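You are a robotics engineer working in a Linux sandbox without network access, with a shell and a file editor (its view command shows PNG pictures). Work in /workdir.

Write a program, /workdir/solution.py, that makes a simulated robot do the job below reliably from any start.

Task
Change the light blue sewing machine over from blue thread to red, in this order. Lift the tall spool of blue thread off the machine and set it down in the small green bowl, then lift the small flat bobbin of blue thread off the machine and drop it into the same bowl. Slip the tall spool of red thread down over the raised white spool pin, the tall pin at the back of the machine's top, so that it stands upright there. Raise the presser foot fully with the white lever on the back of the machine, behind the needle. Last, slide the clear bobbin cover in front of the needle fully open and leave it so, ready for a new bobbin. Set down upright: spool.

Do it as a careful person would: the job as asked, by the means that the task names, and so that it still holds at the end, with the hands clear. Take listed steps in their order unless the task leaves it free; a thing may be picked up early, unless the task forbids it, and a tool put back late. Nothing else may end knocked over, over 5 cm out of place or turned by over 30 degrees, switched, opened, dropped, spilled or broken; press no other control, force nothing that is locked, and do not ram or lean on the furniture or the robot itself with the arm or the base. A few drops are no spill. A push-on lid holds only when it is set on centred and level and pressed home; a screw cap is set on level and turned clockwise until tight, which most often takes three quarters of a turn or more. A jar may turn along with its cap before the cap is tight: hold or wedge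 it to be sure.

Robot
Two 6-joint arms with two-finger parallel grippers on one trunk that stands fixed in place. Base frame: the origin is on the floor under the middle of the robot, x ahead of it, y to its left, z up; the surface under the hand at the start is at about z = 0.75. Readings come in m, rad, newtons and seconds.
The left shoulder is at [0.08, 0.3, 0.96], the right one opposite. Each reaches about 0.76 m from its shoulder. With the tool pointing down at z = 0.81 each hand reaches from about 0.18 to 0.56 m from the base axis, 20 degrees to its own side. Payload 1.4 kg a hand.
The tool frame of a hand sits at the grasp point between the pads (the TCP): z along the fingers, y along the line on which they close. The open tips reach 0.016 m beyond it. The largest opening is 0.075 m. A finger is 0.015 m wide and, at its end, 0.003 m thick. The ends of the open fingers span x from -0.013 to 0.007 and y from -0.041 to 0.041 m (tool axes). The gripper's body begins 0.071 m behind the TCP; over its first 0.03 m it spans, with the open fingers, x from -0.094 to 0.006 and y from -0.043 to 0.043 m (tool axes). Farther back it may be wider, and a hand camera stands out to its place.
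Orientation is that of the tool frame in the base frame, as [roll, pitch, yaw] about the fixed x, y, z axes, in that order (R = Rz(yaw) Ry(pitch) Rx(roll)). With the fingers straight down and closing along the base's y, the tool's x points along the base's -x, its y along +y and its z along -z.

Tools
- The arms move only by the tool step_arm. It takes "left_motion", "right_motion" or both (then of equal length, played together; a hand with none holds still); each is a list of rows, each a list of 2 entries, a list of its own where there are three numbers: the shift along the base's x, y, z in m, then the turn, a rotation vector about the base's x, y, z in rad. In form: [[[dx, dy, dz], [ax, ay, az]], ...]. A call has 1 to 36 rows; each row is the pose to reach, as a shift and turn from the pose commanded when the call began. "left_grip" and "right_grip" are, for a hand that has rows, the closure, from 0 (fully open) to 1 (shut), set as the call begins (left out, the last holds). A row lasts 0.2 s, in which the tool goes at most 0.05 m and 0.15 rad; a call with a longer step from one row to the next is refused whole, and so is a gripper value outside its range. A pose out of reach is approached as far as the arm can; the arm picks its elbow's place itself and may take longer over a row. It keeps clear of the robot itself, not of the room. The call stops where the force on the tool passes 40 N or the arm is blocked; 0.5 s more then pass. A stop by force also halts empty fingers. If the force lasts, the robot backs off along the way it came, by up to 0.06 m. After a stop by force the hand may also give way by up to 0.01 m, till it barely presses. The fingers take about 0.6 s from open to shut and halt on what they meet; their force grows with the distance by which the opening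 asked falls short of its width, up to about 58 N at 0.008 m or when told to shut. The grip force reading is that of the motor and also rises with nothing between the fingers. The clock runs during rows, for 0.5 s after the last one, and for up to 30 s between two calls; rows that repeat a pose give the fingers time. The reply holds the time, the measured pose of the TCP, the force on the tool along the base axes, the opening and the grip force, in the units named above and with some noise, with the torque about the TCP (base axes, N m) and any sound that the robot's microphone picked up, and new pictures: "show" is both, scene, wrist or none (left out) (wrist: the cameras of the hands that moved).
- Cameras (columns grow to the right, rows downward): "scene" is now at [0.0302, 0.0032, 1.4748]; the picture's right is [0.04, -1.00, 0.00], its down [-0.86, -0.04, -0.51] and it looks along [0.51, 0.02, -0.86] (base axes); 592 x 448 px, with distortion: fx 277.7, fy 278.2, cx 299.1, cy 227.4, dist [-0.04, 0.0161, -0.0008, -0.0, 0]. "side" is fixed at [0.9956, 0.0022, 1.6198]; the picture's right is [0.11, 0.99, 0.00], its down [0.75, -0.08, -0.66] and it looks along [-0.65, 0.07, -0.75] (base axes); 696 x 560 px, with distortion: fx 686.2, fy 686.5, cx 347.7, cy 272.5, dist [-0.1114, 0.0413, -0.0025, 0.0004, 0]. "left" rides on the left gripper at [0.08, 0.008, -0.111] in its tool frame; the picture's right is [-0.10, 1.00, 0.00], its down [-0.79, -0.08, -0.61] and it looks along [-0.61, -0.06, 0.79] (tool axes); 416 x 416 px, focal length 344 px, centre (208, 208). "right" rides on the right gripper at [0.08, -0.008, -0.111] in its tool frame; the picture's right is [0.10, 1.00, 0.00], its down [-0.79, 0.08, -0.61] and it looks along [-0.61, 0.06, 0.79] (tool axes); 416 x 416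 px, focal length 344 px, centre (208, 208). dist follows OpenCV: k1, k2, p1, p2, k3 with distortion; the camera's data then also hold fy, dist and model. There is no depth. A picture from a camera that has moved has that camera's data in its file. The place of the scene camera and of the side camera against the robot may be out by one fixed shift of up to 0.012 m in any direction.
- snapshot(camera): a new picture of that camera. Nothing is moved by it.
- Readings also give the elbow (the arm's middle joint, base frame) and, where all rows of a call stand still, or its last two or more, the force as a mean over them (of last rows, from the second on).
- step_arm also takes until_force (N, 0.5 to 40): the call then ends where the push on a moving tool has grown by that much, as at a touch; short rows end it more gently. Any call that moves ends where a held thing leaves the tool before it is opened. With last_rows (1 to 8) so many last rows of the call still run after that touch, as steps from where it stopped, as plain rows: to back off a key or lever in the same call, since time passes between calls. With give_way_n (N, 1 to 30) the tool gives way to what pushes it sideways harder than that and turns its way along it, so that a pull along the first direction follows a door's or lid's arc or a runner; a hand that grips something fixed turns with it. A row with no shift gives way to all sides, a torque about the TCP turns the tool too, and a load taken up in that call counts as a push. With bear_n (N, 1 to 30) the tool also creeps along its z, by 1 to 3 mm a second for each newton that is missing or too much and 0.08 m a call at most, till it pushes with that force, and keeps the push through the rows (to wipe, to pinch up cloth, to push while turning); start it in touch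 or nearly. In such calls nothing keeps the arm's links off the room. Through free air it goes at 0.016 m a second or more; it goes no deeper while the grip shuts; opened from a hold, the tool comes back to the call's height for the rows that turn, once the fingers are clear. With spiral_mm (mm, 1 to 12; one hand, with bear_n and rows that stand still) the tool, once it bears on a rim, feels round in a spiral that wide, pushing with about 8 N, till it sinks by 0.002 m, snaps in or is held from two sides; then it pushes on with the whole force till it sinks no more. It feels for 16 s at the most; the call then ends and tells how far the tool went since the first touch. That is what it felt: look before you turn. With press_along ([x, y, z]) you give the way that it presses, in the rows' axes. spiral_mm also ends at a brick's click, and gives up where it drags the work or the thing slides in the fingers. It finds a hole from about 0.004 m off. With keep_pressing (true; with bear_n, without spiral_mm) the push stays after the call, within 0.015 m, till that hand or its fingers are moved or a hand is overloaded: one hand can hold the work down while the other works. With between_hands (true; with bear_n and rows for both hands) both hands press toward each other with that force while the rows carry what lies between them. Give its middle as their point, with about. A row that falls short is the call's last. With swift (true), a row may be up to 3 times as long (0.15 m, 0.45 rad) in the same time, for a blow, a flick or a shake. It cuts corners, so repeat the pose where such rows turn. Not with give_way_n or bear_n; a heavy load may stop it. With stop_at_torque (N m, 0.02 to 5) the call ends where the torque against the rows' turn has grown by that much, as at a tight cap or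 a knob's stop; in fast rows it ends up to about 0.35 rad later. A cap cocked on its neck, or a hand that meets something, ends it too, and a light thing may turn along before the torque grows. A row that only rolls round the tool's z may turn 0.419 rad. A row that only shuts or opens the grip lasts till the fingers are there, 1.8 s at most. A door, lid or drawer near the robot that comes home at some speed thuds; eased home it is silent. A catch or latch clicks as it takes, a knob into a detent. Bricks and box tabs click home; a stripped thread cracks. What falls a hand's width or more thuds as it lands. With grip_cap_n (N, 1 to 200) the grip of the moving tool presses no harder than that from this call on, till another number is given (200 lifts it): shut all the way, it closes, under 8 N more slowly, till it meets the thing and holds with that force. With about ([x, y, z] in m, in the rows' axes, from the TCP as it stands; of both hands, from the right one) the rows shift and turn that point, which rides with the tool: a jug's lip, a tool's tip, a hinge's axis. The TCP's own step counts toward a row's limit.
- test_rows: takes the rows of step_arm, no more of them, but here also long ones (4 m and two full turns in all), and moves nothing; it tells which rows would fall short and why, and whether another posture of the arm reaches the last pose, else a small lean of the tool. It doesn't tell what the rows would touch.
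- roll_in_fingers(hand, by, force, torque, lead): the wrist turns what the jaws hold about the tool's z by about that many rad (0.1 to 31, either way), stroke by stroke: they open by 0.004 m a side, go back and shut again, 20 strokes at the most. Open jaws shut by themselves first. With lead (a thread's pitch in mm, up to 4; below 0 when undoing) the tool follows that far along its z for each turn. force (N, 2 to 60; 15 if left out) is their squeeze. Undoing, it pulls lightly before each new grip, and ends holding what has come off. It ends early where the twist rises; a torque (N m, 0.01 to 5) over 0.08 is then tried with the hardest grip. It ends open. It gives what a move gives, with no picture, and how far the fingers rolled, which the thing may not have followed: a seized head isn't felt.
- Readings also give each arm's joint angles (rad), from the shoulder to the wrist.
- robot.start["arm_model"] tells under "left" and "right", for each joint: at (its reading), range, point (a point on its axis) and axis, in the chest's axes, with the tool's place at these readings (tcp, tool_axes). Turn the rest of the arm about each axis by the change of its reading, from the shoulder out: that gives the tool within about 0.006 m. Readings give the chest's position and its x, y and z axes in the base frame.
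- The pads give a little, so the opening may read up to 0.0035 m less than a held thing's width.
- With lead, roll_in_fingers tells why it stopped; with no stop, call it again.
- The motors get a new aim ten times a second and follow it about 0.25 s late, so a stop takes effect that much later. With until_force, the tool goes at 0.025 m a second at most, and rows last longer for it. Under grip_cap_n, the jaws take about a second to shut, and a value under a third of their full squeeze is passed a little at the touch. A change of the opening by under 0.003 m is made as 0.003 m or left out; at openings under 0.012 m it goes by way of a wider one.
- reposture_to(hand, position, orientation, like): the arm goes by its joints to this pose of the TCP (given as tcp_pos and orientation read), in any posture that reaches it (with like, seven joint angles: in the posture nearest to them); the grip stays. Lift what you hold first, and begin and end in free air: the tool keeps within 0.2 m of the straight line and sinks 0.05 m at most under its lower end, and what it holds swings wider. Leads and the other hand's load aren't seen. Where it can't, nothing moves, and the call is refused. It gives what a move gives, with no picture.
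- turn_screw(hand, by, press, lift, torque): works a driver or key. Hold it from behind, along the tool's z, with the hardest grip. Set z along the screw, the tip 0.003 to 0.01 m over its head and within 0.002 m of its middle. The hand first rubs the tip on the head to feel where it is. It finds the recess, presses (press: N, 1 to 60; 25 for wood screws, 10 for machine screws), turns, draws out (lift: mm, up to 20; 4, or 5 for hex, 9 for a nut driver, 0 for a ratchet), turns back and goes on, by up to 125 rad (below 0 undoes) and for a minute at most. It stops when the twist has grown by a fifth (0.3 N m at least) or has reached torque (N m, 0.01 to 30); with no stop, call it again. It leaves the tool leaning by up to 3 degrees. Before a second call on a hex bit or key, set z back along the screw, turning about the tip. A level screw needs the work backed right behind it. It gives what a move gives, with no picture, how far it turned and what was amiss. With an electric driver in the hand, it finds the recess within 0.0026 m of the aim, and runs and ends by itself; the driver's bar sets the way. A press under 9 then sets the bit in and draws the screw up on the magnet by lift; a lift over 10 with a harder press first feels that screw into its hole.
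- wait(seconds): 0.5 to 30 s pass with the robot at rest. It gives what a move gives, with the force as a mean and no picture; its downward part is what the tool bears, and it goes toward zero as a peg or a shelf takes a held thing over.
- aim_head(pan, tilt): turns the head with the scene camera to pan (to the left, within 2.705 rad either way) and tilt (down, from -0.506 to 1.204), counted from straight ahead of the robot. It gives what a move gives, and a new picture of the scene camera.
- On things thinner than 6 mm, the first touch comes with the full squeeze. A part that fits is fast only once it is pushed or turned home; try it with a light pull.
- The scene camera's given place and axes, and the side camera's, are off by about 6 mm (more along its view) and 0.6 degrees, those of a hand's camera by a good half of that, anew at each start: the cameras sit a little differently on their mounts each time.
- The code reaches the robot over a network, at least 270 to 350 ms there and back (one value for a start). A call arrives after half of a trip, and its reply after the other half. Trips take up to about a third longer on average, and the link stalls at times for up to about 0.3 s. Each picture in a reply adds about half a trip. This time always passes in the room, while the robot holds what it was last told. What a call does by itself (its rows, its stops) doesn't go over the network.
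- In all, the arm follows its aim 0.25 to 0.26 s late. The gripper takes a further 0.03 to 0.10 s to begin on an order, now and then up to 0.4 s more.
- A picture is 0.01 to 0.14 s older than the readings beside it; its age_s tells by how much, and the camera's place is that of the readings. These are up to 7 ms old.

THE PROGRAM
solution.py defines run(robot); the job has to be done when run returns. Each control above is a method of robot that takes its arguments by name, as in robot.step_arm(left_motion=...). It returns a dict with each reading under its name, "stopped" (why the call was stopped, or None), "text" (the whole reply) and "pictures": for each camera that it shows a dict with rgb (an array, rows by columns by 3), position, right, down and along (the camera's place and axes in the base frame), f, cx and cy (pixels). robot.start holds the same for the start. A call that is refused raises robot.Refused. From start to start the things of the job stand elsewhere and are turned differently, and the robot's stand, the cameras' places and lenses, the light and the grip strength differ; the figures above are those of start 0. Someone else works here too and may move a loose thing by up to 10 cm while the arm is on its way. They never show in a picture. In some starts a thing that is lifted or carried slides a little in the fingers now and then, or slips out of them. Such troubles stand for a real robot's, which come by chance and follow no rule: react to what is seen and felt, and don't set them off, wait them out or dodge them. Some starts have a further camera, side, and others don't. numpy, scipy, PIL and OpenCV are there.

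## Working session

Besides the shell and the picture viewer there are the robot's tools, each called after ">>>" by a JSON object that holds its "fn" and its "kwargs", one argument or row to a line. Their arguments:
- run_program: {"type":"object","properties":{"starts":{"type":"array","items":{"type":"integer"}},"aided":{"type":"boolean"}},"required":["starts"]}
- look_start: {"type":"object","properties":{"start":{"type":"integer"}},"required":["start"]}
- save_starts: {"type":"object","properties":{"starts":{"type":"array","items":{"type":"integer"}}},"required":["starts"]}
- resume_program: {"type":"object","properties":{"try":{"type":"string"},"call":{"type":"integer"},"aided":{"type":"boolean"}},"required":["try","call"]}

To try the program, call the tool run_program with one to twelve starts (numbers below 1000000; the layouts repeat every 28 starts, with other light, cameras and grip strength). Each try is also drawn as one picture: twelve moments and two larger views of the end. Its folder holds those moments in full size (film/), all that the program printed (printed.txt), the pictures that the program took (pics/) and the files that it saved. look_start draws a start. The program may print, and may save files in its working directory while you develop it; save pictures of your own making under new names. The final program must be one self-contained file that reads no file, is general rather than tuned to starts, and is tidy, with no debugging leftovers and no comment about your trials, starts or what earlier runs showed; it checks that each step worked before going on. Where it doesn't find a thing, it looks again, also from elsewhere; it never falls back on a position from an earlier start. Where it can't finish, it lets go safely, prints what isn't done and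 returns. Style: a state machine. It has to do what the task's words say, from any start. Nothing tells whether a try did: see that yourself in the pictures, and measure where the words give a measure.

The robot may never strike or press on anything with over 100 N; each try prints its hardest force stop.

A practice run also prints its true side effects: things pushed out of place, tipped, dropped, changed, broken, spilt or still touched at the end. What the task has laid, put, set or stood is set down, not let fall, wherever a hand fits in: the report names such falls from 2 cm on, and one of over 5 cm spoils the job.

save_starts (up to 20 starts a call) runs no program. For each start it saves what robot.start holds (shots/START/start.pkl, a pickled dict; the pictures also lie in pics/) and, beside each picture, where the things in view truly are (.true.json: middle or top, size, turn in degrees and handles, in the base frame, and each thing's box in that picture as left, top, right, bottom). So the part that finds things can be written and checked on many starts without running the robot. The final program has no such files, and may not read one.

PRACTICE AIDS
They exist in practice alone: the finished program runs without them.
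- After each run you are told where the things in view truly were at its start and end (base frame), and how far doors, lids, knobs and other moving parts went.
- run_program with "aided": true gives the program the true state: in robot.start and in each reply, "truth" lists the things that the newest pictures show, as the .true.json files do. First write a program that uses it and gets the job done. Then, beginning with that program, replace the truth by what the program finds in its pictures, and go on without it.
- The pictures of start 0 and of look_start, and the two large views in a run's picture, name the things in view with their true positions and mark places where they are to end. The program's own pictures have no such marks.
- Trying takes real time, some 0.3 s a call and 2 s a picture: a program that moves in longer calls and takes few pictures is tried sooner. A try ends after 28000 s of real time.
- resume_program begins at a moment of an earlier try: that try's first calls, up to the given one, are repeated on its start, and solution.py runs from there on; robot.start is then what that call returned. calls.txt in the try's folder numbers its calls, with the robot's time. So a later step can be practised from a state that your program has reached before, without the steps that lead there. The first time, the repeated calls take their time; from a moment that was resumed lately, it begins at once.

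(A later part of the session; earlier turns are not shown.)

```bash
cd /workdir; ls; wc -l src/*.py; cat build.sh; cat src/a_geom.py src/b_shapes.py src/c_models.py
```

```text
build.sh
dev
pics
runs
shots
solution.py
src
start0
  139 src/a_geom.py
  148 src/b_shapes.py
  207 src/c_models.py
  183 src/d_view.py
  155 src/e_chain.py
  111 src/f_room.py
  340 src/g_arm.py
  125 src/h_find.py
   41 src/i_plan.py
  436 src/j_job.py
 1885 total
#!/bin/bash
# build.sh [dev files...] : solution.py from src/ plus the given development files
cd /workdir; cat src/*.py "$@" > solution.py; python -c "import ast;ast.parse(open('solution.py').read())"; wc -l solution.py
"""Change a sewing machine over from blue thread to red.

The arms' readings are some degrees off, so each arm is calibrated against the machine itself: a model of the
machine's edges is fitted to the hand camera's pictures. All work is planned in the machine's frame, whose origin lies
on the table under the spool pin, with x toward the handwheel, y toward the machine's back and z up.
The job itself is the state machine at the end of the file.
"""
import itertools
from collections import Counter, namedtuple
from enum import Enum

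import cv2
import numpy as np
from scipy.spatial.transform import Rotation

MM = 0.001
DEGREE = np.pi / 180
ALONG, BACK, UP = np.eye(3)


# ---------------------------------------------------------------- geometry
# A pose is a 4x4 matrix. A twist is (shift, turn) about the origin of its frame. Most helpers also take stacks.

def mm(*values):
    return np.array(values, float) * MM


def length(v):
    return np.sqrt(dot(v, v))


def unit(v):
    v = np.asarray(v, float)
    return v / np.maximum(length(v), 1e-12)[..., None]


def dot(a, b):
    return np.einsum('...i,...i', a, b)


def skew(v):
    return np.cross(np.eye(3), np.asarray(v, float)[..., None, :])


def rotm(v):
    K, half_turns = skew(v), length(v)[..., None, None] / np.pi
    return np.eye(3) + np.sinc(half_turns) * K + 0.5 * np.sinc(half_turns / 2) ** 2 * (K @ K)


def rotv(R):
    return Rotation.from_matrix(R.reshape(-1, 3, 3)).as_rotvec().reshape(R.shape[:-1])


def nearest_rotation(M):
    u, _, vt = np.linalg.svd(M)
    return u @ vt


def pose(position=(0, 0, 0), R=np.eye(3)):
    T = np.zeros(np.broadcast_shapes(np.shape(position)[:-1], R.shape[:-2]) + (4, 4))
    T[..., :3, :3], T[..., :3, 3], T[..., 3, 3] = R, position, 1
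    return T


def place(T):
    return T[..., :3, 3]


def axes(T):
    return T[..., :3, :3]


def inv(T):
    R = axes(T).swapaxes(-1, -2)
    return pose(-dot(R, place(T)[..., None, :]), R)


def apply(T, points):
    points = np.asarray(points, float)
    return points @ axes(T).swapaxes(-1, -2) + (place(T)[..., None, :] if points.ndim > 1 else place(T))


def shifted(T, shift):
    return pose(place(T) + shift, axes(T))


def twist_pose(d):
    return pose(d[..., :3], rotm(d[..., 3:]))


def pose_twist(T):
    return np.concatenate([place(T), rotv(axes(T))], -1)


def difference(A, B):
    """The shift and the turn, along the outer frame's axes, that take pose B to pose A."""
    return np.concatenate([place(A) - place(B), rotv(axes(A) @ axes(B).swapaxes(-1, -2))], -1)


def between(A, B, shares):
    step = np.outer(shares, difference(B, A))
    return pose(place(A) + step[:, :3], rotm(step[:, 3:]) @ axes(A))


def spread(shift, turn):
    """Covariance of a twist from standard deviations in mm and degrees."""
    return np.diag(np.r_[np.ones(3) * shift * MM, np.ones(3) * turn * DEGREE] ** 2 + 1e-14)


def carried(covariance, T):
    """The covariance of a twist in the frame T, as one in the frame that T is given in."""
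    A = np.block([[axes(T), skew(place(T)) @ axes(T)], [np.zeros((3, 3)), axes(T)]])
    return A @ covariance @ A.T


def level(heading):
    """The level direction of this heading in degrees."""
    heading = np.radians(heading)
    return np.stack([np.cos(heading), np.sin(heading), 0 * heading], -1)


def heading_of(v):
    return np.degrees(np.arctan2(v[..., 1], v[..., 0]))


def turned(degrees, axis=UP):
    return pose(R=rotm(np.multiply.outer(np.radians(degrees), axis)))


def hand_pose(position, heading, pitch, roll=0.0):
    """Tool pose with the fingers pointing along `heading` and `pitch` degrees below level."""
    return pose(position) @ turned(heading) @ turned(np.add(pitch, 90), BACK) @ turned(roll)


def grid(*ranges):
    """All combinations of the values, as one array for each range."""
    return np.array(list(itertools.product(*ranges)), float).T


# ---------------------------------------------------------------- shapes
# Things are found by their edges. Each edge names the colour mix that rises when one leaves the thing across it.

LIGHTER, DARKER, LESS_BLUE, BLUER, LESS_RED, LESS_NAVY, WARMER, ANY_CHANGE = range(8)
COLOUR_MIX = np.array([[.35, .45, .2], [-.35, -.45, -.2], [1, 0, -1], [-1, 0, 1], [-.8, 1, 0], [.4, .6, -.8],
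                       [1, .3, -.6], [.2, .3, .5]], np.float32)


class Shape:
    """Edge samples of a rigid thing, given in mm in its own frame."""

    def __init__(self):
        self.parts = []

    def _add(self, name, mix, painted, centre, tangent, face1, face2, radius):
        centre = np.atleast_2d(centre) * MM
        vectors = [np.broadcast_to(unit(v), centre.shape) for v in (tangent, face1, face2)]
        numbers = [np.broadcast_to(v, len(centre)) for v in (radius * MM, mix, painted, name)]
        self.parts.append([centre] + vectors + numbers)

    def ridge(self, name, mix, centre, tangent, face1, face2, radius=0.0):
        """A rounded edge between two faces; it shows where it lies on the outline."""
        self._add(name, mix, False, centre, tangent, face1, face2, radius)

    def mark(self, name, mix, centre, outward, face):
        """A change of colour on a face; it shows where the face does."""
        self._add(name, mix, True, centre, np.cross(face, outward), face, outward, 0.0)

    def line(self, name, mix, start, end, outward, face, step=0.7):
        """A straight edge that shows wherever `face` does."""
        self._add(name, mix, True, along(start, end, step), np.subtract(end, start), face, outward, 0.0)

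    def rod(self, name, mix, start, end, radius, step=1.0):
        """The two sides of a round bar."""
        axis = unit(np.subtract(end, start))
        a = unit(np.cross(axis, [0.6, 0.64, 0.48]))
        faces = [a, np.cross(axis, a), -a, -np.cross(axis, a), a]
        for face1, face2 in zip(faces, faces[1:]):
            self.ridge(name, mix, along(start, end, step), axis, face1, face2, radius)

    def rim(self, name, mix, centre, face, radius):
        """The round end of a bar."""
        out = fan(face, radius)
        self.ridge(name, mix, centre + radius * out, np.cross(face, out), face, out)

    def lathe(self, name, mix, profile):
        """A body of revolution about z; the profile of (radius, z) runs from the bottom round to the top."""
        ways = unit(np.diff(profile, axis=0))
        for (radius, z), before, after in zip(profile[1:], ways, ways[1:]):
            out = fan(UP, radius)
            self.ridge(name, mix, radius * out + z * UP, np.cross(UP, out),
                       before[1] * out - before[0] * UP, after[1] * out - after[0] * UP)

    def block(self, name, mix, frame, halves, rounding):
        """A box with rounded edges about the pose `frame`."""
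        ways = axes(frame).T
        spans = ways * (np.array(halves) - rounding)[:, None]
        for i, a, b in itertools.product(range(3), (-1, 1), (-1, 1)):
            middle = place(frame) / MM + a * spans[i - 1] + b * spans[i - 2]
            self.ridge(name, mix, along(middle - spans[i], middle + spans[i], 0.8), ways[i],
                       a * ways[i - 1], b * ways[i - 2], rounding)

    def disc(self, name, mix, centre, face, radius):
        out = fan(face, radius)
        self.mark(name, mix, centre + radius * out, out, face)

    def band(self, name, mix, centre, outward, radius):
        """A change of colour round a bar."""
        out = fan(outward, radius)
        self.mark(name, mix, centre + radius * out, outward, out)

    def panel(self, name, mix, corners, face, step=1.5):
        corners = np.array(corners, float)
        for a, b in zip(corners, np.roll(corners, -1, 0)):
            self.mark(name, mix, along(a, b, step), (a + b) / 2 - corners.mean(0), face)

    def slab(self, name, mix, profile, front, back, rounding):
        """A profile in x and z, drawn out from y = front(points) to y = back, with its edges rounded."""
        points, normals, corners = rounded_outline(profile)
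        tangents, radius = np.cross(normals, [0, 1, 0]), rounding(points)
        for y, side in ((front(points), -1), (back, 1)):
            centre = points - radius[:, None] * normals
            centre[:, 1] = y - side * radius
            self.ridge(name, mix, centre, tangents, normals, [0, side, 0], radius)
        for centre, face1, face2, bend in corners:
            ends = [centre + [0, y, 0] for y in (front(centre[None])[0] + 4, back - 4)]
            self.ridge(name, mix, along(*ends, 2.0), [0, 1, 0], face1, face2, bend)

    def done(self):
        (self.centre, self.tangent, self.face1, self.face2,
         self.radius, self.mix, self.painted, self.name) = map(np.concatenate, zip(*self.parts))
        return self

    def outline(self, eye):
        """Every sample's place and outward direction as seen from `eye`, and whether it shows."""
        to_eye = unit(eye - self.centre)
        distance = np.linalg.norm(eye - self.centre, axis=1)
        lean = self.radius / distance
        seen1, seen2 = dot(self.face1, to_eye) - lean, dot(self.face2, to_eye) - lean
        out = unit(np.cross(self.tangent, to_eye))
        out *= np.where(dot(out, self.face1 + self.face2) < 0, -1, 1)[:, None]
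        points = self.centre + self.radius[:, None] * (out + lean[:, None] * to_eye)
        out = np.where(self.painted[:, None], self.face2, out)
        shows = np.where(self.painted, seen1 > 0.2, seen1 * seen2 < 0)
        return points, out, shows

    def edges(self, eye):
        """Indices, places, outward directions and colour mixes of the samples that show."""
        points, out, shows = self.outline(eye)
        index = np.flatnonzero(shows)
        return index, points[index], out[index], self.mix[index]


def along(start, end, step):
    start, end = np.asarray(start, float), np.asarray(end, float)
    count = max(1, int(np.linalg.norm(end - start) / step + 0.37))
    return start + np.outer((np.arange(count) + 0.5) / count, end - start)


def fan(axis, radius):
    """Directions all round an axis, about a millimetre apart at this radius."""
    a = unit(np.cross(axis, [0.6, 0.64, 0.48]))
    turn = np.linspace(0, 2 * np.pi, int(np.clip(6.1 * radius, 16, 120)), endpoint=False)
    return np.outer(np.cos(turn), a) + np.outer(np.sin(turn), np.cross(unit(axis), a))


def rounded_outline(profile):
    """Samples of an anticlockwise polygon of (x, z, corner radius): points, normals and the convex corners."""
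    vertices = np.array([[x, 0, z] for x, z, _ in profile], float)
    ways = unit(np.roll(vertices, -1, 0) - vertices)
    faces = np.cross([0, 1, 0], ways)
    arcs, corners = [], []
    for i, (_, _, bend) in enumerate(profile):
        side = np.sign(faces[i] @ ways[i - 1])
        centre = vertices[i] - side * bend * (faces[i - 1] + faces[i]) / (1 + faces[i - 1] @ faces[i])
        normals = unit(along(faces[i - 1], faces[i], 1.7 / bend))
        arcs.append((centre + side * bend * faces[i - 1], centre + side * bend * normals, normals,
                     centre + side * bend * faces[i]))
        if side > 0:
            corners.append((centre, faces[i - 1], faces[i], bend))
    points, normals = [], []
    for i, (_, arc, arc_normals, end) in enumerate(arcs):
        straight = along(end, arcs[(i + 1) % len(arcs)][0], 2.0)
        points += [arc, straight]
        normals += [arc_normals, np.tile(faces[i], (len(straight), 1))]
    return np.concatenate(points), np.concatenate(normals), corners


# ---------------------------------------------------------------- the things

class Machine(Shape):
    """The sewing machine's outline and markings, without the parts of it that hide one another."""

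    BODY = [(56.8, 30, 3), (58.4, 235.8, 11.2), (-196.9, 235.8, 13.6), (-197.4, 150.7, 59.3), (-187.5, 125.9, 14.3),
            (-110.8, 125.9, 8.9), (-109.5, 161.8, 14.5), (-29.7, 161.8, 17.5), (-29.7, 67, 21.3), (-213.7, 67, 4),
            (-213.7, 25.2, 17.8), (-105.9, 25.2, 1), (-105.9, 30, 1)]
    BASE = [(59.6, 2.8, 2.5), (59.6, 40.4, 3), (-107.4, 40.4, 3), (-107.4, 12.7, 1), (-207.5, 12.7, 3),
            (-207.5, 2.8, 2.5)]
    SCREWS = [(-173.1, 199.5), (-63, 199.5), (36.9, 199.5), (16.4, 89.6), (-163.5, 45.4)]
    FRONT, REAR, BASE_FRONT, BASE_REAR = -78.9, 18.9, -82.4, 22.4
    DIAL, DIAL_RADIUS = np.array([-77.2, -92.5, 197.9]), 24.8
    AIR, IN_BODY, IN_BASE, IN_DIAL = range(4)

    def __init__(self):
        super().__init__()
        self.slab('body', LESS_BLUE, self.BODY, self.front, self.REAR,
                  lambda p: np.where((p[:, 2] < 80) & (p[:, 0] < 0), 4.2, 5.5))
        self.slab('base', WARMER, self.BASE, lambda p: np.full(len(p), self.BASE_FRONT), self.BASE_REAR,
                  lambda p: np.full(len(p), 2.0))
        for y, face in ((self.FRONT, -BACK), (self.REAR, BACK)):
            self.mark('joint', LIGHTER, along((-102, y, 40.8), (50, y, 40.8), 2), UP, face)
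        for x, z in self.SCREWS:
            self.disc('screw', BLUER, (x, self.REAR, z), BACK, 2.8)
        for name, mix, face, y, (x0, x1, z0, z1) in (('label', BLUER, BACK, 19.2, (-10.4, 39.6, 118.4, 140.6)),
                                                     ('slot', LIGHTER, BACK, 18.9, (-153.9, -144.3, 139.4, 161.5)),
                                                     ('plate', LIGHTER, -BACK, -79.1, (-43.2, 47.5, 186.5, 208.4))):
            self.panel(name, mix, [(x0, y, z0), (x1, y, z0), (x1, y, z1), (x0, y, z1)], face)
        self.rim('dial', BLUER, self.DIAL, -BACK, self.DIAL_RADIUS)
        self.rim('dial', BLUER, self.DIAL + 12.6 * BACK, BACK, self.DIAL_RADIUS)
        self.disc('well', LIGHTER, (-148.3, -52, 64.2), UP, 12.3)
        self.done()
        self.section = np.zeros((320, 300), np.uint8)
        for kind, profile in ((self.IN_BODY, self.BODY), (self.IN_BASE, self.BASE)):
            cv2.fillPoly(self.section, [np.int32(np.rint(rounded_outline(profile)[0][:, [2, 0]] + [0, 230]))], kind)

    def front(self, p):
        return self.FRONT + 0.4 * np.maximum(169.2 - p[:, 2], 0) * ((p[:, 0] < -90) & (p[:, 2] > 100))

    def solid(self, points):
        """Which part of the machine each point lies in."""
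        p = points.reshape(-1, 3) / MM
        x, y, z = p.T
        kind = self.section[np.clip(np.rint(x + 230).astype(int), 0, 319), np.clip(np.rint(z).astype(int), 0, 299)]
        kind = kind * np.where(kind == self.IN_BODY, (y > self.front(p)) & (y < self.REAR),
                               (y > self.BASE_FRONT) & (y < self.BASE_REAR))
        in_dial = np.hypot(x - self.DIAL[0], z - self.DIAL[2]) < self.DIAL_RADIUS - 1
        kind[in_dial & (y > self.DIAL[1] + 2) & (y < self.FRONT)] = self.IN_DIAL
        return kind.reshape(points.shape[:-1])

    def hides(self, points, eye):
        ray = np.arange(6, 280, 6)[:, None] * MM * unit(eye - points)[:, None]
        return self.solid(points[:, None] + ray).any(1)

    def edges(self, eye):
        index, points, out, mix = super().edges(eye)
        name, painted = self.name[index], self.painted[index]
        off = np.where(painted[:, None], 4 * self.face1[index] + np.outer(name == 'joint', 2 * UP), 1.5 * out)
        start = points + off * MM
        hidden = self.hides(start, eye) | (self.solid(start) != self.AIR) & (name != 'dial') & ~painted
        behind = self.solid(start[:, None] - np.arange(6, 280, 6)[:, None] * MM * unit(eye - points)[:, None])
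        behind = behind[np.arange(len(index)), (behind != self.AIR).argmax(1)] * ~painted
        mix = np.where((name == 'body') & (behind == self.IN_BASE), DARKER, mix)
        faint = np.where(name == 'body', np.isin(behind, (self.IN_BODY, self.IN_DIAL)),
                         (name == 'base') & ((behind != self.AIR) | (points[:, 2] < 5 * MM)))
        keep = ~hidden & ~faint
        return index[keep], points[keep], out[keep], mix[keep]


MACHINE = Machine()

# A finger's outline as the hand camera sees it, in the tool frame, with y counted outward from the pad.
FINGER_OUTLINE = np.array([(-43.6, 0, -39.8), (-31, 0, -20.8), (-17.3, 0, 1), (-4.6, 0, 15.2), (6.3, 0, 15.2),
                           (6.3, 2.7, 15.2), (8.9, 5.9, -15.1), (8.9, 19.2, -46.8)])


def on_finger(points, side, gap):
    return (np.asarray(points, float) + [0, gap / MM / 2, 0]) * [1, side, 1]


def fingers_shape(gap):
    shape = Shape()
    for side in (-1, 1):
        corners = on_finger(FINGER_OUTLINE, side, gap)
        outwards = [(-1, 0, .5)] * 3 + [-side * BACK, UP, side * BACK, side * BACK]
        for a, b, outward in zip(corners, corners[1:], outwards):
            shape.line('finger', LIGHTER, a, b, outward, (.6, 0, -.8))
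    return shape.done()


TOP, MIDDLE = 236 * MM, mm(-80, -30, 164)
PIN, PIN_TIP = pose(mm(-0.4, 0.5, 236)), mm(-0.4, 0.5, 282.2)
WINDER = pose(mm(19.2, -23.1, 240))
KNOB = pose(mm(41, -19.7, 236))
THREAD_GUIDE = (-150, -118), (-12, 10), (236, 252)
BOWL_FLOOR = 7 * MM
BOWL_WALL = np.array([(0, 4), (24, 4), (40, 11), (52, 26), (58, 44)], float)
BOWL_OUTSIDE = np.array([(28, 4), (40, 9), (49, 17), (55, 27), (58.5, 38), (59.3, 44.5), (58, 46), (55, 46)])


def pin_shape():
    shape = Shape()
    shape.rod('shaft', ANY_CHANGE, 4 * UP, 35 * UP, 2.4)
    shape.rod('cap', ANY_CHANGE, 38 * UP, 44 * UP, 2.85)
    shape.rim('cap', ANY_CHANGE, 46.2 * UP, UP, 1.5)
    return shape.done()


def lever_shape():
    shape = Shape()
    shape.rod('stem', ANY_CHANGE, (0, 15, -5.5), (0, 23, -12.5), 3.0)
    shape.block('paddle', ANY_CHANGE, pose(mm(0, 31.8, -19.7)) @ turned(-37, ALONG), (8, 7.8, 2.3), 1.0)
    return shape.done()


def lip_shape():
    shape = Shape()
    shape.block('lip', ANY_CHANGE, pose(mm(0, 0, -2.4)), (20.2, 1.4, 2.35), 0.3)
    return shape.done()


# A moving part: its pose when shut, the twist that opens it, how its surroundings may differ and by how much at least.
Part = namedtuple('Part', 'shape shut travel mixes faintest')
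LEVER = Part(lever_shape(), pose(mm(-149, 16, 150)), np.r_[0, 0, 0, 55 * DEGREE * ALONG],
             [LIGHTER, DARKER, LESS_BLUE, BLUER], 0.06)
COVER = Part(lip_shape(), pose(mm(-147.3, -80.5, 66.4)), np.r_[-34 * MM * BACK, 0, 0, 0], [LIGHTER, BLUER], 0.11)
BARE_PIN = pin_shape()
FINGERTIP = mm(6.3, 0, 15.2)


class Thing:
    """A loose, round thing. Its frame lies in the middle of its foot. `profile` outlines its coloured part in mm."""

    def __init__(self, name, colour, shape, profile, radius, height):
        self.name, self.colour, self.shape = name, colour, shape.done()
        self.radius, self.height, self.middle = radius * MM, height * MM, height * MM / 2 * UP
        self.skin = np.concatenate([r * fan(UP, 5) + z * UP for r, z in profile]) * MM
        self.rests = [pose()]

    def patch(self, eye):
        """Points that span the coloured part as it shows from `eye`."""
        return self.skin

    def solid(self, foot):
        return post(foot, self.radius / MM, self.height / MM)


class Bowl(Thing):
    def __init__(self):
        shape = Shape()
        shape.lathe('wall', ANY_CHANGE, BOWL_OUTSIDE)
        super().__init__('bowl', 'green', shape, BOWL_OUTSIDE, 60, 46)

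    def solid(self, foot):
        return dish(foot)


class Winding(Shape):
    """The outline of the thread on a reel. The flange that is nearer to the eye covers a part of it."""

    def __init__(self, mix, wound, low, high, radius, bore):
        super().__init__()
        self.ends, self.reach = mm(low, high), radius * MM
        self.rod('side', mix, (low + 0.7) * UP, (high - 0.7) * UP, wound)
        for height, outward in ((low, -UP), (high, UP)):
            self.band('end', mix, height * UP, outward, wound)
            self.band('flange', mix, height * UP, outward, radius)
        if bore:
            self.disc('underside', LIGHTER, (0, 0, 0), -UP, bore)
            self.rim('underside', ANY_CHANGE, (0, 0, 0), -UP, radius)

    def edges(self, eye):
        index, points, out, mix = super().edges(eye)
        height = np.clip(eye[2], *self.ends)
        passing = points + (eye - points) * ((height - points[:, 2]) / (eye[2] - points[:, 2]))[:, None]
        shows = np.select([self.name[index] == 'flange', self.name[index] == 'underside'],
                          [np.isclose(points[:, 2], height), eye[2] < 0], length(passing[:, :2]) > self.reach)
        return index[shows], points[shows], out[shows], mix[shows]


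class Reel(Thing):
    """Thread wound between two flanges. It stands on one of them or lies on its side.

    Each of its `holds` gives a height on its axis and how far beyond the TCP that point lies in the fingers.
    """

    def __init__(self, name, colour, wound, low, high, radius, height, bore, opening, pitches, holds):
        shape = Winding({'blue': LESS_NAVY, 'red': LESS_RED}[colour], wound, low, high, radius, bore)
        super().__init__(name, colour, shape, [(wound, low), (wound, high)], radius, height)
        self.rests += list(pose(self.radius * UP) @ turned(np.arange(0, 180, 15)) @ turned(90, BACK) @ pose(-self.middle))
        self.opening = opening * MM
        pitch, level_held, depth = np.array([(pitch, *hold) for pitch in pitches for hold in holds], float).T
        self.grips = hand_pose(np.outer(level_held * MM, UP), 0, pitch) @ pose(np.outer(-depth * MM, UP) - MM * ALONG)
        self.insecurity = (depth / 8) ** 2

    def patch(self, eye):
        return self.skin[dot(unit(self.skin * [1, 1, 0]), unit(eye - self.skin)) > -0.1]


BOWL = Bowl()
BOBBIN = Reel('blue bobbin', 'blue', 8.85, 1.5, 9.9, 10, 11.5, None, 34, range(0, 90, 6),
              [(7.5, 6), (10, 6), (7, 9), (9.5, 9), (8, 11)])
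BLUE_SPOOL, RED_SPOOL = (Reel(f'{colour} spool', colour, 11.8, 3.1, 41.1, 13, 44, 4, 44, range(0, 61, 4),
                              [(22, 7), (28, 0), (34, 0), (36, 6), (39, 10)]) for colour in ('blue', 'red'))
```

```bash
cd /workdir; cat src/d_view.py src/e_chain.py src/f_room.py
```

```text
# ---------------------------------------------------------------- pictures and edge fitting

class View:
    """A picture with its lens. `camera` is its pose as the robot reports it."""

    def __init__(self, picture):
        self.rgb = np.asarray(picture['rgb'], np.float32)
        self.height, self.width = self.rgb.shape[:2]
        self.focal = np.array([picture['f'], picture.get('fy', picture['f'])])
        self.centre = np.array([picture['cx'], picture['cy']]) - 0.5
        self.dist = np.array(picture.get('dist', np.zeros(5)), float)
        self.camera = pose(picture['position'], nearest_rotation(np.c_[picture['right'], picture['down'], picture['along']]))
        self.clear = np.zeros((self.height, self.width), np.uint8)
        self.clear[3:-3, 3:-3] = 1
        self._slopes = {}

    def project(self, points):
        xy = points[..., :2] / np.maximum(points[..., 2:], 0.005)
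        if self.dist.any():
            k1, k2, p1, p2, k3 = self.dist
            x, y = xy[..., :1], xy[..., 1:]
            r2 = np.minimum(x * x + y * y, 4.0)
            xy = xy * (1 + r2 * (k1 + r2 * (k2 + r2 * k3))) + np.concatenate(
                [2 * p1 * x * y + p2 * (r2 + 2 * x * x), p1 * (r2 + 2 * y * y) + 2 * p2 * x * y], -1)
        return xy * self.focal + self.centre

    def rays(self, pixels):
        xy = (np.asarray(pixels, float).reshape(-1, 1, 2) - self.centre) / self.focal
        xy = cv2.undistortPoints(xy, np.eye(3), self.dist)[:, 0]
        return np.c_[xy, np.ones(len(xy))]

    def hide(self, points, margin):
        """Leave the convex hull of these points out of all fits."""
        points = apply(inv(self.camera), points)
        if points[:, 2].max() < 0.02:
            return
        hull = cv2.convexHull(np.clip(np.rint(self.project(points)), -5000, 5000).astype(np.int32))
        cv2.fillConvexPoly(self.clear, hull, 0)
        cv2.polylines(self.clear, [hull], True, 0, 2 * margin + 1)

    def is_clear(self, pixels):
        return self.at(self.clear, pixels) > 0

    def colours(self, pixels):
        spots = np.asarray(pixels, np.float32).reshape(len(pixels), -1, 2)
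        found = cv2.remap(self.rgb, spots, None, cv2.INTER_LINEAR, borderMode=cv2.BORDER_REPLICATE)
        return found.reshape(np.shape(pixels)[:-1] + (3,))

    def tint(self, name):
        """How well each pixel has this colour, from 0 to 1."""
        smooth = cv2.GaussianBlur(self.rgb, (0, 0), 0.7)
        logs = np.log(smooth + 10)
        greys = logs[np.ptp(logs, axis=2) < 0.2]
        r, g, b = np.moveaxis(logs - np.median(greys - greys.mean(1, keepdims=True), 0), 2, 0)
        ramp = lambda value, start, end: np.clip((value - start) / (end - start), 0, 1)
        return {'light blue': ramp(b - r, .1, .22) * ramp(b - r, .6, .45) * ramp(smooth[..., 2], 70, 100),
                'green': ramp(g - (r + b) / 2, .04, .08) * ramp(b - r, -.25, -.12) * ramp(g - b, -.04, .02),
                'red': ramp(r - g, .35, .6) * ramp(g - b, .28, .16),
                'blue': ramp(b - r, .3, .5) * ramp(b - g, .18, .3)}[name]

    def at(self, image, pixels):
        u = np.clip(np.rint(pixels[..., 0]).astype(int), 0, self.width - 1)
        v = np.clip(np.rint(pixels[..., 1]).astype(int), 0, self.height - 1)
        return image[v, u]

    def slopes(self, blur):
        """Per colour mix and pixel the direction of the edge there, of length 0 (none) to 1 (strong)."""
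        if blur not in self._slopes:
            smooth = cv2.GaussianBlur(self.rgb, (0, 0), blur)
            brightness = smooth.max(2)[None, :, :, None] + 60
            slope = np.stack([np.moveaxis(np.gradient(smooth, axis=a) @ COLOUR_MIX.T, 2, 0) for a in (1, 0)], -1)
            slope *= 2.5 * blur / brightness
            self._slopes[blur] = slope / (np.linalg.norm(slope, axis=-1, keepdims=True) + 0.09)
        return self._slopes[blur]


class Fit:
    """The pose of a shape in a camera's frame, found from a guess with the covariance of a twist in the shape's frame.

    `hidden` tells for points in the camera's frame whether something covers them.
    """

    def __init__(self, view, shape, guess, covariance, hidden=None):
        self.view, self.shape, self.guess, self.pose = view, shape, guess, guess
        self.covariance, self.hidden = covariance, hidden
        self.information = np.zeros((6, 6))
        self.found = self.names = ()
        self._search()
        for reach in (4.0, 3.0, 2.0, 2.0):
            self._refine(reach)

    @property
    def count(self):
        return int(np.sum(self.found))

    @property
    def share(self):
        return self.count / max(len(self.found), 1)

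    def share_of(self, *names):
        chosen = np.isin(self.names, names)
        return float(np.mean(self.found[chosen])) if chosen.any() else 0.0

    def _samples(self, spacing):
        """The edge samples that show, about `spacing` pixels apart: pixels, normals and how they follow a twist."""
        index, points, out, mix = self.shape.edges(place(inv(self.pose)))
        at = lambda p: self.view.project(apply(self.pose, p))
        pixels = at(points)
        cell = np.c_[np.floor(pixels / spacing), mix]
        keep = np.unique(cell, axis=0, return_index=True)[1]
        keep = keep[apply(self.pose, points[keep])[:, 2] > 0.02]
        keep = keep[~self.hidden(apply(self.pose, points[keep]))] if self.hidden else keep
        index, points, out, mix, pixels = index[keep], points[keep], out[keep], mix[keep], pixels[keep]
        by_shift = np.stack([(at(points + 1e-5 * e) - pixels) / 1e-5 for e in np.eye(3)], -1)
        normals = unit(np.einsum('nij,nj->ni', by_shift, self.shape.tangent[index])[:, ::-1] * [1, -1])
        normals *= np.sign(np.einsum('ni,nij,nj->n', normals, by_shift, out))[:, None]
        by_twist = np.concatenate([by_shift, np.cross(points[:, None], by_shift)], -1)
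        return index, points, pixels, normals, mix, by_twist

    def _search(self):
        """Annealed random search for the pose whose edges agree best with the picture."""
        _, points, pixels, normals, mix, by_twist = self._samples(5.0)
        near = np.all((pixels > -60) & (pixels < [self.view.width + 60, self.view.height + 60]), 1)
        if near.sum() < 8:
            return
        random = np.random.default_rng(0)
        pick = random.permutation(np.flatnonzero(near))[:260]
        points, normals, mix, by_twist = points[pick], normals[pick], mix[pick], by_twist[pick]
        root = np.linalg.cholesky(self.covariance)
        motion = np.einsum('ni,nij->nj', normals, by_twist) @ root
        squares, modes = np.linalg.eigh(motion.T @ motion / len(pick))
        sway = np.sqrt(np.maximum(squares, 1e-9))
        blurs = [b for b in (6.0, 3.0) if b < sway.max() / 1.5] + [1.5, 1.5]
        trials = random.normal(size=(int(np.clip(np.prod(1 + 2.5 * sway / blurs[0]) * 12, 500, 12000)), 6)) * 1.3
        trials[0] = 0
        for blur in blurs[:1] + blurs:
            at = self.view.project(apply(self.guess @ twist_pose(trials @ (root @ modes).T), points))
            u = np.clip(np.rint(at[..., 0]).astype(int), 0, self.view.width - 1)
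            v = np.clip(np.rint(at[..., 1]).astype(int), 0, self.view.height - 1)
            slope = self.view.slopes(blur)[mix, v, u]
            rise, aslant = dot(slope, normals), dot(slope, normals[:, ::-1] * [1, -1])
            agree = np.where(mix == ANY_CHANGE, np.abs(rise), rise) - 0.7 * np.abs(aslant)
            score = np.where(self.view.clear[v, u], np.maximum(agree, 0), 0.15).sum(1) - 0.4 * dot(trials, trials)
            best = trials[np.argsort(-score)[:16]]
            jitter = np.minimum(0.5 * blur / sway, 0.7) * random.normal(size=(50, 16, 6)) * random.random((50, 16, 1))
            trials = np.r_[best, (best + jitter).reshape(-1, 6)]
        self.pose = self.guess @ twist_pose(root @ modes @ best[0])

    def _refine(self, reach):
        """Measure each edge across its line, within `reach` pixels, and fit the pose to the measurements."""
        index, _, pixels, normals, mix, by_twist = self._samples(3.0)
        keep = self.view.is_clear(pixels + 2 * normals) & self.view.is_clear(pixels - 2 * normals)
        index, pixels, normals, mix, by_twist = index[keep], pixels[keep], normals[keep], mix[keep], by_twist[keep]
        self.names, self.found = self.shape.name[index], np.zeros(len(index), bool)
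        if len(index) < 6:
            return
        across = np.arange(-reach - 2.5, reach + 2.51, 0.5)
        spots = (pixels[:, None, None] + across[None, :, None, None] * normals[:, None, None]
                + np.array([-1.0, 0, 1])[None, None, :, None] * (normals[:, ::-1] * [1, -1])[:, None, None])
        colours = self.view.colours(spots).mean(2)
        kernel = np.array([-.15, -.3, -.35, -.2, 0, .2, .35, .3, .15])
        change = np.lib.stride_tricks.sliding_window_view(colours / (colours.max((1, 2), keepdims=True) + 60), 9, 1) @ kernel
        rise = np.where((mix == ANY_CHANGE)[:, None], 0.7 * length(change), dot(change, COLOUR_MIX[mix][:, None]))
        left, middle, right = rise[:, :-2], rise[:, 1:-1], rise[:, 2:]
        places = across[5:-5]
        peaks = np.where((middle >= left) & (middle > right), middle, 0)
        k = (peaks * np.exp(-0.5 * (places / reach) ** 2)).argmax(1)
        n = np.arange(len(k))
        bend = np.minimum(left[n, k] - 2 * middle[n, k] + right[n, k], -1e-9)
        offset = places[k] + 0.25 * np.clip((left[n, k] - right[n, k]) / bend, -1, 1)
        strength = np.clip((peaks[n, k] - 0.025) / 0.06, 0, 1)
        J = np.einsum('ni,nij->nj', normals, by_twist)
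        prior = np.linalg.inv(self.covariance)
        so_far, step = pose_twist(inv(self.guess) @ self.pose), np.zeros(6)
        for _ in range(5):
            error = offset - J @ step
            weight = strength / (1 + (error / (0.3 * reach)) ** 2) ** 2 / 0.8 ** 2
            self.information = J.T @ (J * weight[:, None])
            step = np.linalg.solve(self.information + prior, J.T @ (weight * offset) - prior @ so_far)
        self.pose = self.pose @ twist_pose(step)
        self.found = (strength > 0.15) & (np.abs(offset - J @ step) < 1.2)


# ---------------------------------------------------------------- kinematics and calibration

class Chain:
    """An arm's joints as the robot describes them. Takes one posture or a stack of them."""

    WEIGHTS = np.array([1, 1, 1, 0.2, 0.2, 0.2])

    def __init__(self, model, chest):
        self.used = np.flatnonzero(np.any(model['axis'], 1))
        self.rest = np.array(model['at'])[self.used]
        self.points = apply(chest, model['point'])[self.used]
        self.ways = unit(model['axis'])[self.used] @ axes(chest).T
        self.tool = chest @ pose(model['tcp'], nearest_rotation(np.transpose(model['tool_axes'])))
        self.screws = np.zeros((6, 4, 4))
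        self.screws[:, :3, :3], self.screws[:, :3, 3] = skew(self.ways), np.cross(self.points, self.ways)
        self.low, self.high = np.array(model['range'])[self.used].T + [[0.05], [-0.05]]
        upper_arm, forearm = unit(np.diff(self.points[1:4], axis=0))
        self.straight_elbow = self.rest[2] - np.arccos(upper_arm @ forearm)
        self.low[2] = self.straight_elbow + 0.3
        self.elbow_up = np.where(np.arange(6) == 2, self.straight_elbow + 0.02, -np.inf)

    def forward(self, q):
        """The tool's pose, and a point on and the direction of each joint's axis."""
        angles = (q - self.rest)[..., None, None]
        links = np.eye(4) + np.sin(angles) * self.screws + (1 - np.cos(angles)) * (self.screws @ self.screws)
        for j in range(1, 6):
            links[..., j, :, :] = links[..., j - 1, :, :] @ links[..., j, :, :]
        return (links[..., 5, :, :] @ self.tool, dot(axes(links), self.points[:, None]) + place(links),
                dot(axes(links), self.ways[:, None]))

    def jacobian(self, q):
        """The tool's pose, and for each joint the shift and turn that it gives the tool."""
        tool, points, ways = self.forward(q)
        return tool, np.concatenate([np.cross(ways, place(tool)[..., None, :] - points), ways], -1)

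    def solve(self, target, q, limited=True):
        """The postures for the target poses, starting from q, and whether they get there."""
        shape = target.shape[:-2]
        q, target = np.broadcast_to(q, shape + (6,)).reshape(-1, 6).copy(), target.reshape(-1, 4, 4)
        busy, size = np.arange(len(q)), np.zeros(len(q))
        for _ in range(30):
            tool, J = self.jacobian(q[busy])
            miss = difference(target[busy], tool) * self.WEIGHTS
            size[busy] = length(miss)
            J = J * self.WEIGHTS
            damping = (2e-5 + 0.05 * size[busy] ** 2)[:, None, None] * np.eye(6)
            step = np.linalg.solve(J @ J.swapaxes(1, 2) + damping, J @ miss[..., None])[..., 0]
            new = q[busy] + step * np.minimum(1, 0.4 / (np.abs(step).max(1, keepdims=True) + 1e-9))
            new = np.clip(new, self.low, self.high) if limited else np.maximum(new, self.elbow_up)
            moving = length(new - q[busy]) > 2e-4
            q[busy], busy = new, busy[moving]
            if not len(busy):
                break
        return q.reshape(shape + (6,)), size.reshape(shape) < 0.5 * MM

    def sharpened(self, q, reading):
        """Coarse joint readings, bettered by the finer reading of the tool's pose."""
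        tool, J = self.jacobian(q)
        weights = np.repeat([5, 0.6], 3)
        J = J * weights
        return q + np.linalg.solve(J @ J.T + np.eye(6), J @ (difference(reading, tool) * weights))

    def slack(self, q):
        """How far the postures keep from the joints' ends, in rad."""
        return np.minimum(q - self.low, self.high - q).min(-1)


class Calibration:
    """Where an arm's hand truly is in the machine's frame, learnt from poses measured with its camera.

    The errors are the joints' offsets, a twist of the arm's root and a twist of the tool. What they leave over is
    taken as a smooth function of the posture (a Gaussian process).
    """

    PRIOR = np.diag(np.r_[np.radians([.6, .6, .6, 4.5, 2, 2.5]), mm(9, 9, 9), np.radians([.6, .6, 1]),
                          mm(2, 2, 2), np.radians([.4, .4, .4])] ** 2)
    BEND_WEIGHTS, BEND_DAMPING = np.array([1, 1, 1, 0.43, 0.43, 0.43]), 1.45e-4
    LEFT_OVER, REACH, NOISE = spread(1.0, 0.2), 0.5, spread(0.2, 0.06)

    def __init__(self, chain, base):
        self.chain, self.base = chain, base
        self.errors = np.zeros(18)
        self.postures, self.seen, self.noise = np.zeros((0, 6)), np.zeros((0, 4, 4)), np.zeros((0, 6, 6))
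        self.slopes, self.precision, self.weights = np.zeros((0, 18)), np.zeros((0, 0)), np.zeros((0, 6))

    def deflection(self, q, errors=None):
        """By how much the links stand off the motors: the offsets, and a bend that makes up for their shift at rest."""
        offsets = (self.errors if errors is None else errors)[..., :6]
        moved = place(self.chain.forward(self.chain.rest + offsets)[0]) - place(self.chain.tool)
        J = self.chain.jacobian(q)[1] * self.BEND_WEIGHTS
        bend = np.linalg.solve(J @ J.swapaxes(-1, -2) + self.BEND_DAMPING * np.eye(6), J[..., :3])
        return offsets - dot(bend, moved[..., None, :])

    def _root(self, errors):
        return twist_pose(errors[..., 6:12]) @ self.base

    def _rigid(self, q, errors):
        return self._root(errors) @ self.chain.forward(q + self.deflection(q, errors))[0] @ twist_pose(errors[..., 12:])

    def _slopes(self, q):
        nudged = self._rigid(q[..., None, :], self.errors + 1e-5 * np.eye(18))
        return pose_twist(inv(self._rigid(q, self.errors))[..., None, :, :] @ nudged).swapaxes(-1, -2) / 1e-5

    def _likeness(self, q):
        return np.exp(-0.5 * (length(q[..., None, :] - self.postures) / self.REACH) ** 2)

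    def _left_over(self, q):
        return twist_pose(self._likeness(q) @ self.weights @ self.LEFT_OVER)

    def tool(self, q):
        return self._rigid(q, self.errors) @ self._left_over(q)

    def joints(self, q):
        return apply(self._root(self.errors), self.chain.forward(q + self.deflection(q))[1])

    def solve(self, target, q):
        """The readings at which the tool is truly at the target poses, and whether it gets there."""
        from_root, elbow = inv(self._root(self.errors)), np.eye(6)[2]
        links = q + self.deflection(q)
        for _ in range(2):
            goal = from_root @ target @ inv(twist_pose(self.errors[12:]) @ self._left_over(q))
            links, reached = self.chain.solve(goal, links, limited=False)
            q = np.maximum(links, self.chain.elbow_up + 0.8)
            for _ in range(6):
                deflection = self.deflection(q)
                miss, slope = links - q - deflection, (self.deflection(q + 1e-3 * elbow) - deflection) / 1e-3
                q = q + miss - slope * np.clip(miss[..., 2:3] / np.maximum(1 + slope[..., 2:3], 0.15), -0.3, 0.3)
                q = np.maximum(q, self.chain.elbow_up)
        return q, reached & (length(miss) < 1e-3) & (self.slack(q) > 0)

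    def slack(self, q):
        """How far the postures keep from the joints' ends and from the arm's farthest reach, in rad."""
        bent = [q[..., 2] + more + self.deflection(q + more * np.eye(6)[2])[..., 2] for more in (0, -0.1)]
        return np.minimum(self.chain.slack(q), np.minimum(bent[0] - self.chain.straight_elbow - 0.22, 10 * (bent[0] - bent[1])))

    def doubt(self, q):
        """Covariance of the tool's pose, as a twist in its own frame."""
        J = self._slopes(q)
        shared = J @ self.PRIOR @ self.slopes.T + np.kron(self._likeness(q), self.LEFT_OVER)
        return J @ self.PRIOR @ J.T + self.LEFT_OVER + self.NOISE - shared @ self.precision @ shared.T

    def learn(self, q, tool, covariance):
        self.postures, self.seen = np.r_[self.postures, [q]], np.r_[self.seen, [tool]]
        self.noise = np.r_[self.noise, [covariance + self.NOISE]]
        count = len(self.postures)
        noise = np.einsum('ij,iab->iajb', np.eye(count), self.noise).reshape(6 * count, -1)
        unexplained = noise + np.kron(self._likeness(self.postures), self.LEFT_OVER)
        for _ in range(4 if count < 6 else 1):
            self.slopes = self._slopes(self.postures).reshape(-1, 18)
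            misses = pose_twist(inv(self._rigid(self.postures, self.errors)) @ self.seen).ravel()
            self.precision = np.linalg.inv(self.slopes @ self.PRIOR @ self.slopes.T + unexplained)
            weights = self.precision @ (misses + self.slopes @ self.errors)
            self.errors, self.weights = self.PRIOR @ self.slopes.T @ weights, weights.reshape(-1, 6)


# ---------------------------------------------------------------- keeping clear

def box(x, y, z):
    """The distance function of a box, given by its spans in mm."""
    low, high = np.transpose([x, y, z]) * MM

    def distance(points):
        out = np.abs(points - (low + high) / 2) - (high - low) / 2
        return length(np.maximum(out, 0)) + np.minimum(out.max(-1), 0)
    return distance


def post(foot, radius, height):
    """The distance function of a cylinder that stands on the pose `foot`; sizes in mm."""
    def distance(points):
        p = apply(inv(foot), points)
        out = np.stack([length(p[..., :2]) - radius * MM, np.abs(p[..., 2] - height * MM / 2) - height * MM / 2], -1)
        return length(np.maximum(out, 0)) + np.minimum(out.max(-1), 0)
    return distance


def dish(foot):
    """The distance function of the bowl's wall."""
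    def distance(points):
        p = apply(inv(foot), points)
        p = np.stack([length(p[..., :2]), p[..., 2]], -1)[..., None, :]
        a, way = BOWL_WALL[:-1] * MM, np.diff(BOWL_WALL, axis=0) * MM
        return length(p - a - np.clip(dot(p - a, way) / dot(way, way), 0, 1)[..., None] * way).min(-1) - 2 * MM
    return distance


class Room:
    """What the arms keep clear of, by name, in the machine's frame."""

    FAR = 100 * MM

    def __init__(self, base):
        plate = box((-150, 165), (-420, 420), (800, 865))
        mast = box((-100, 0), (-50, 50), (800, 1600))
        self.solids = {
            'table': lambda points: points[..., 2],
            'clutter': lambda points: points[..., 2] - 40 * MM,
            'plate': lambda points: plate(apply(inv(base), points)),
            'mast': lambda points: mast(apply(inv(base), points)),
            'top': box((-198, 59), (-79, 19), (162, 236)),
            'head': box((-198, -110), (-71, 19), (126, 170)),
            'pillar': box((-30, 59), (-79, 19), (0, 170)),
            'bed': box((-214, 60), (-80, 20), (0, 67)),
            'foot': box((-208, 60), (-88, 23), (0, 41)),
            'needle': box((-163, -135), (-42, 0), (67, 126)),
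            'stitch dial': box((-103, -52), (-95, -79), (172, 223)),
            'tension dial': box((-140, -126), (-85, -79), (190, 218)),
            'reverse lever': box((-7, 17), (-97, -79), (90, 112)),
            'handwheel': box((59, 84), (-62, 2), (158, 222)),
            'plugs': box((59, 100), (-65, 0), (0, 110)),
            'thread guide': box(*THREAD_GUIDE),
            'lever': box((-159, -139), (19, 62), (120, 172)),
            'pin': post(PIN, 2.85, 46.2),
            'pin cap': post(pose(PIN_TIP - 5 * MM * UP), 6, 9),
            'spindle': post(WINDER, 3, 17),
            'knob': post(KNOB, 7.5, 14),
        }

    def clearances(self, centres, radii, ignore=()):
        """For each solid, its least distance from each set of balls; beyond `FAR` it is only a lower bound."""
        centres = np.asfortranarray(centres)
        low, high = centres.reshape(-1, *centres.shape[-2:]).min(0), centres.reshape(-1, *centres.shape[-2:]).max(0)
        least = []
        for solid in (solid for name, solid in self.solids.items() if name not in ignore):
            near = solid((low + high) / 2) - length(high - low) / 2 - radii < self.FAR
            least.append((solid(centres[..., near, :]) - radii[near]).min(-1, initial=self.FAR))
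        return np.stack(least, -1)


def finger_points():
    """Points on a finger, with y counted outward from its pad."""
    sections = np.array([(-71, -70, 24), (-45, -47, 19), (-15, -28, 6), (1, -17.3, 4.5), (15.2, -4.6, 3)])
    points = []
    for z in (15.2, 12, 8, 4, 0, -4, -8, -12, -16, -20, -25, -32, -43, -57, -71):
        top, thickness = (np.interp(z, sections[:, 0], column) for column in sections.T[1:])
        points += [(x, y, z) for x in np.linspace(top, 6.5, 3) for y in (0, thickness)]
    return np.array(points)


def hand_balls(gaps, camera):
    """Centres in the tool frame, and radii, of balls that fill a hand, opened by each of the gaps, and its camera."""
    fingers = [on_finger(finger_points(), side, gap) * MM for side in (-1, 1) for gap in gaps]
    body = grid((-82, -56, -31, -6), (-33, -11, 11, 33), (-86,)).T * MM
    motor = grid((-44,), (0,), (-120, -145, -170)).T * MM
    cube = apply(camera, grid((-12.5, 12.5), (-12.5, 12.5), (-25, 0)).T * MM)
    stalk = np.linspace(mm(-10, 0, -130), cube.mean(0), 5)
    parts = [(np.concatenate(fingers), 0), (body, 15), (motor, 36), (cube, 0), (stalk, 12.5)]
    return np.concatenate([p for p, _ in parts]), np.concatenate([np.full(len(p), r * MM) for p, r in parts])


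def hand_hulls(gap, camera):
    """The corners, in the tool frame, of convex pieces that make up a hand; the camera's arm comes last."""
    hulls = [grid((-94, 7), (-75, 75), (-100, -68)).T * MM]
    for side in (-1, 1):
        finger = on_finger(np.r_[finger_points(), FINGER_OUTLINE], side, gap)
        hulls += [finger[(finger[:, 2] > low) & (finger[:, 2] < high)] * MM for low, high in ((-21, 16), (-47, -14), (-72, -39))]
    return hulls + [np.r_[apply(camera, grid((-15, 15), (-15, 15), (-27, 2)).T * MM), grid((0,), (-8, 8), (-120, -140)).T * MM]]


def arm_balls(joints):
    """Centres and radii of balls along the forearm and the wrist."""
    shares = np.linspace(0, 1, 6)[:, None]
    forearm = joints[..., 2:3, :] * (1 - shares) + joints[..., 3:4, :] * shares
    return np.concatenate([forearm, joints[..., 4:5, :]], -2), np.full(7, 45 * MM)
```

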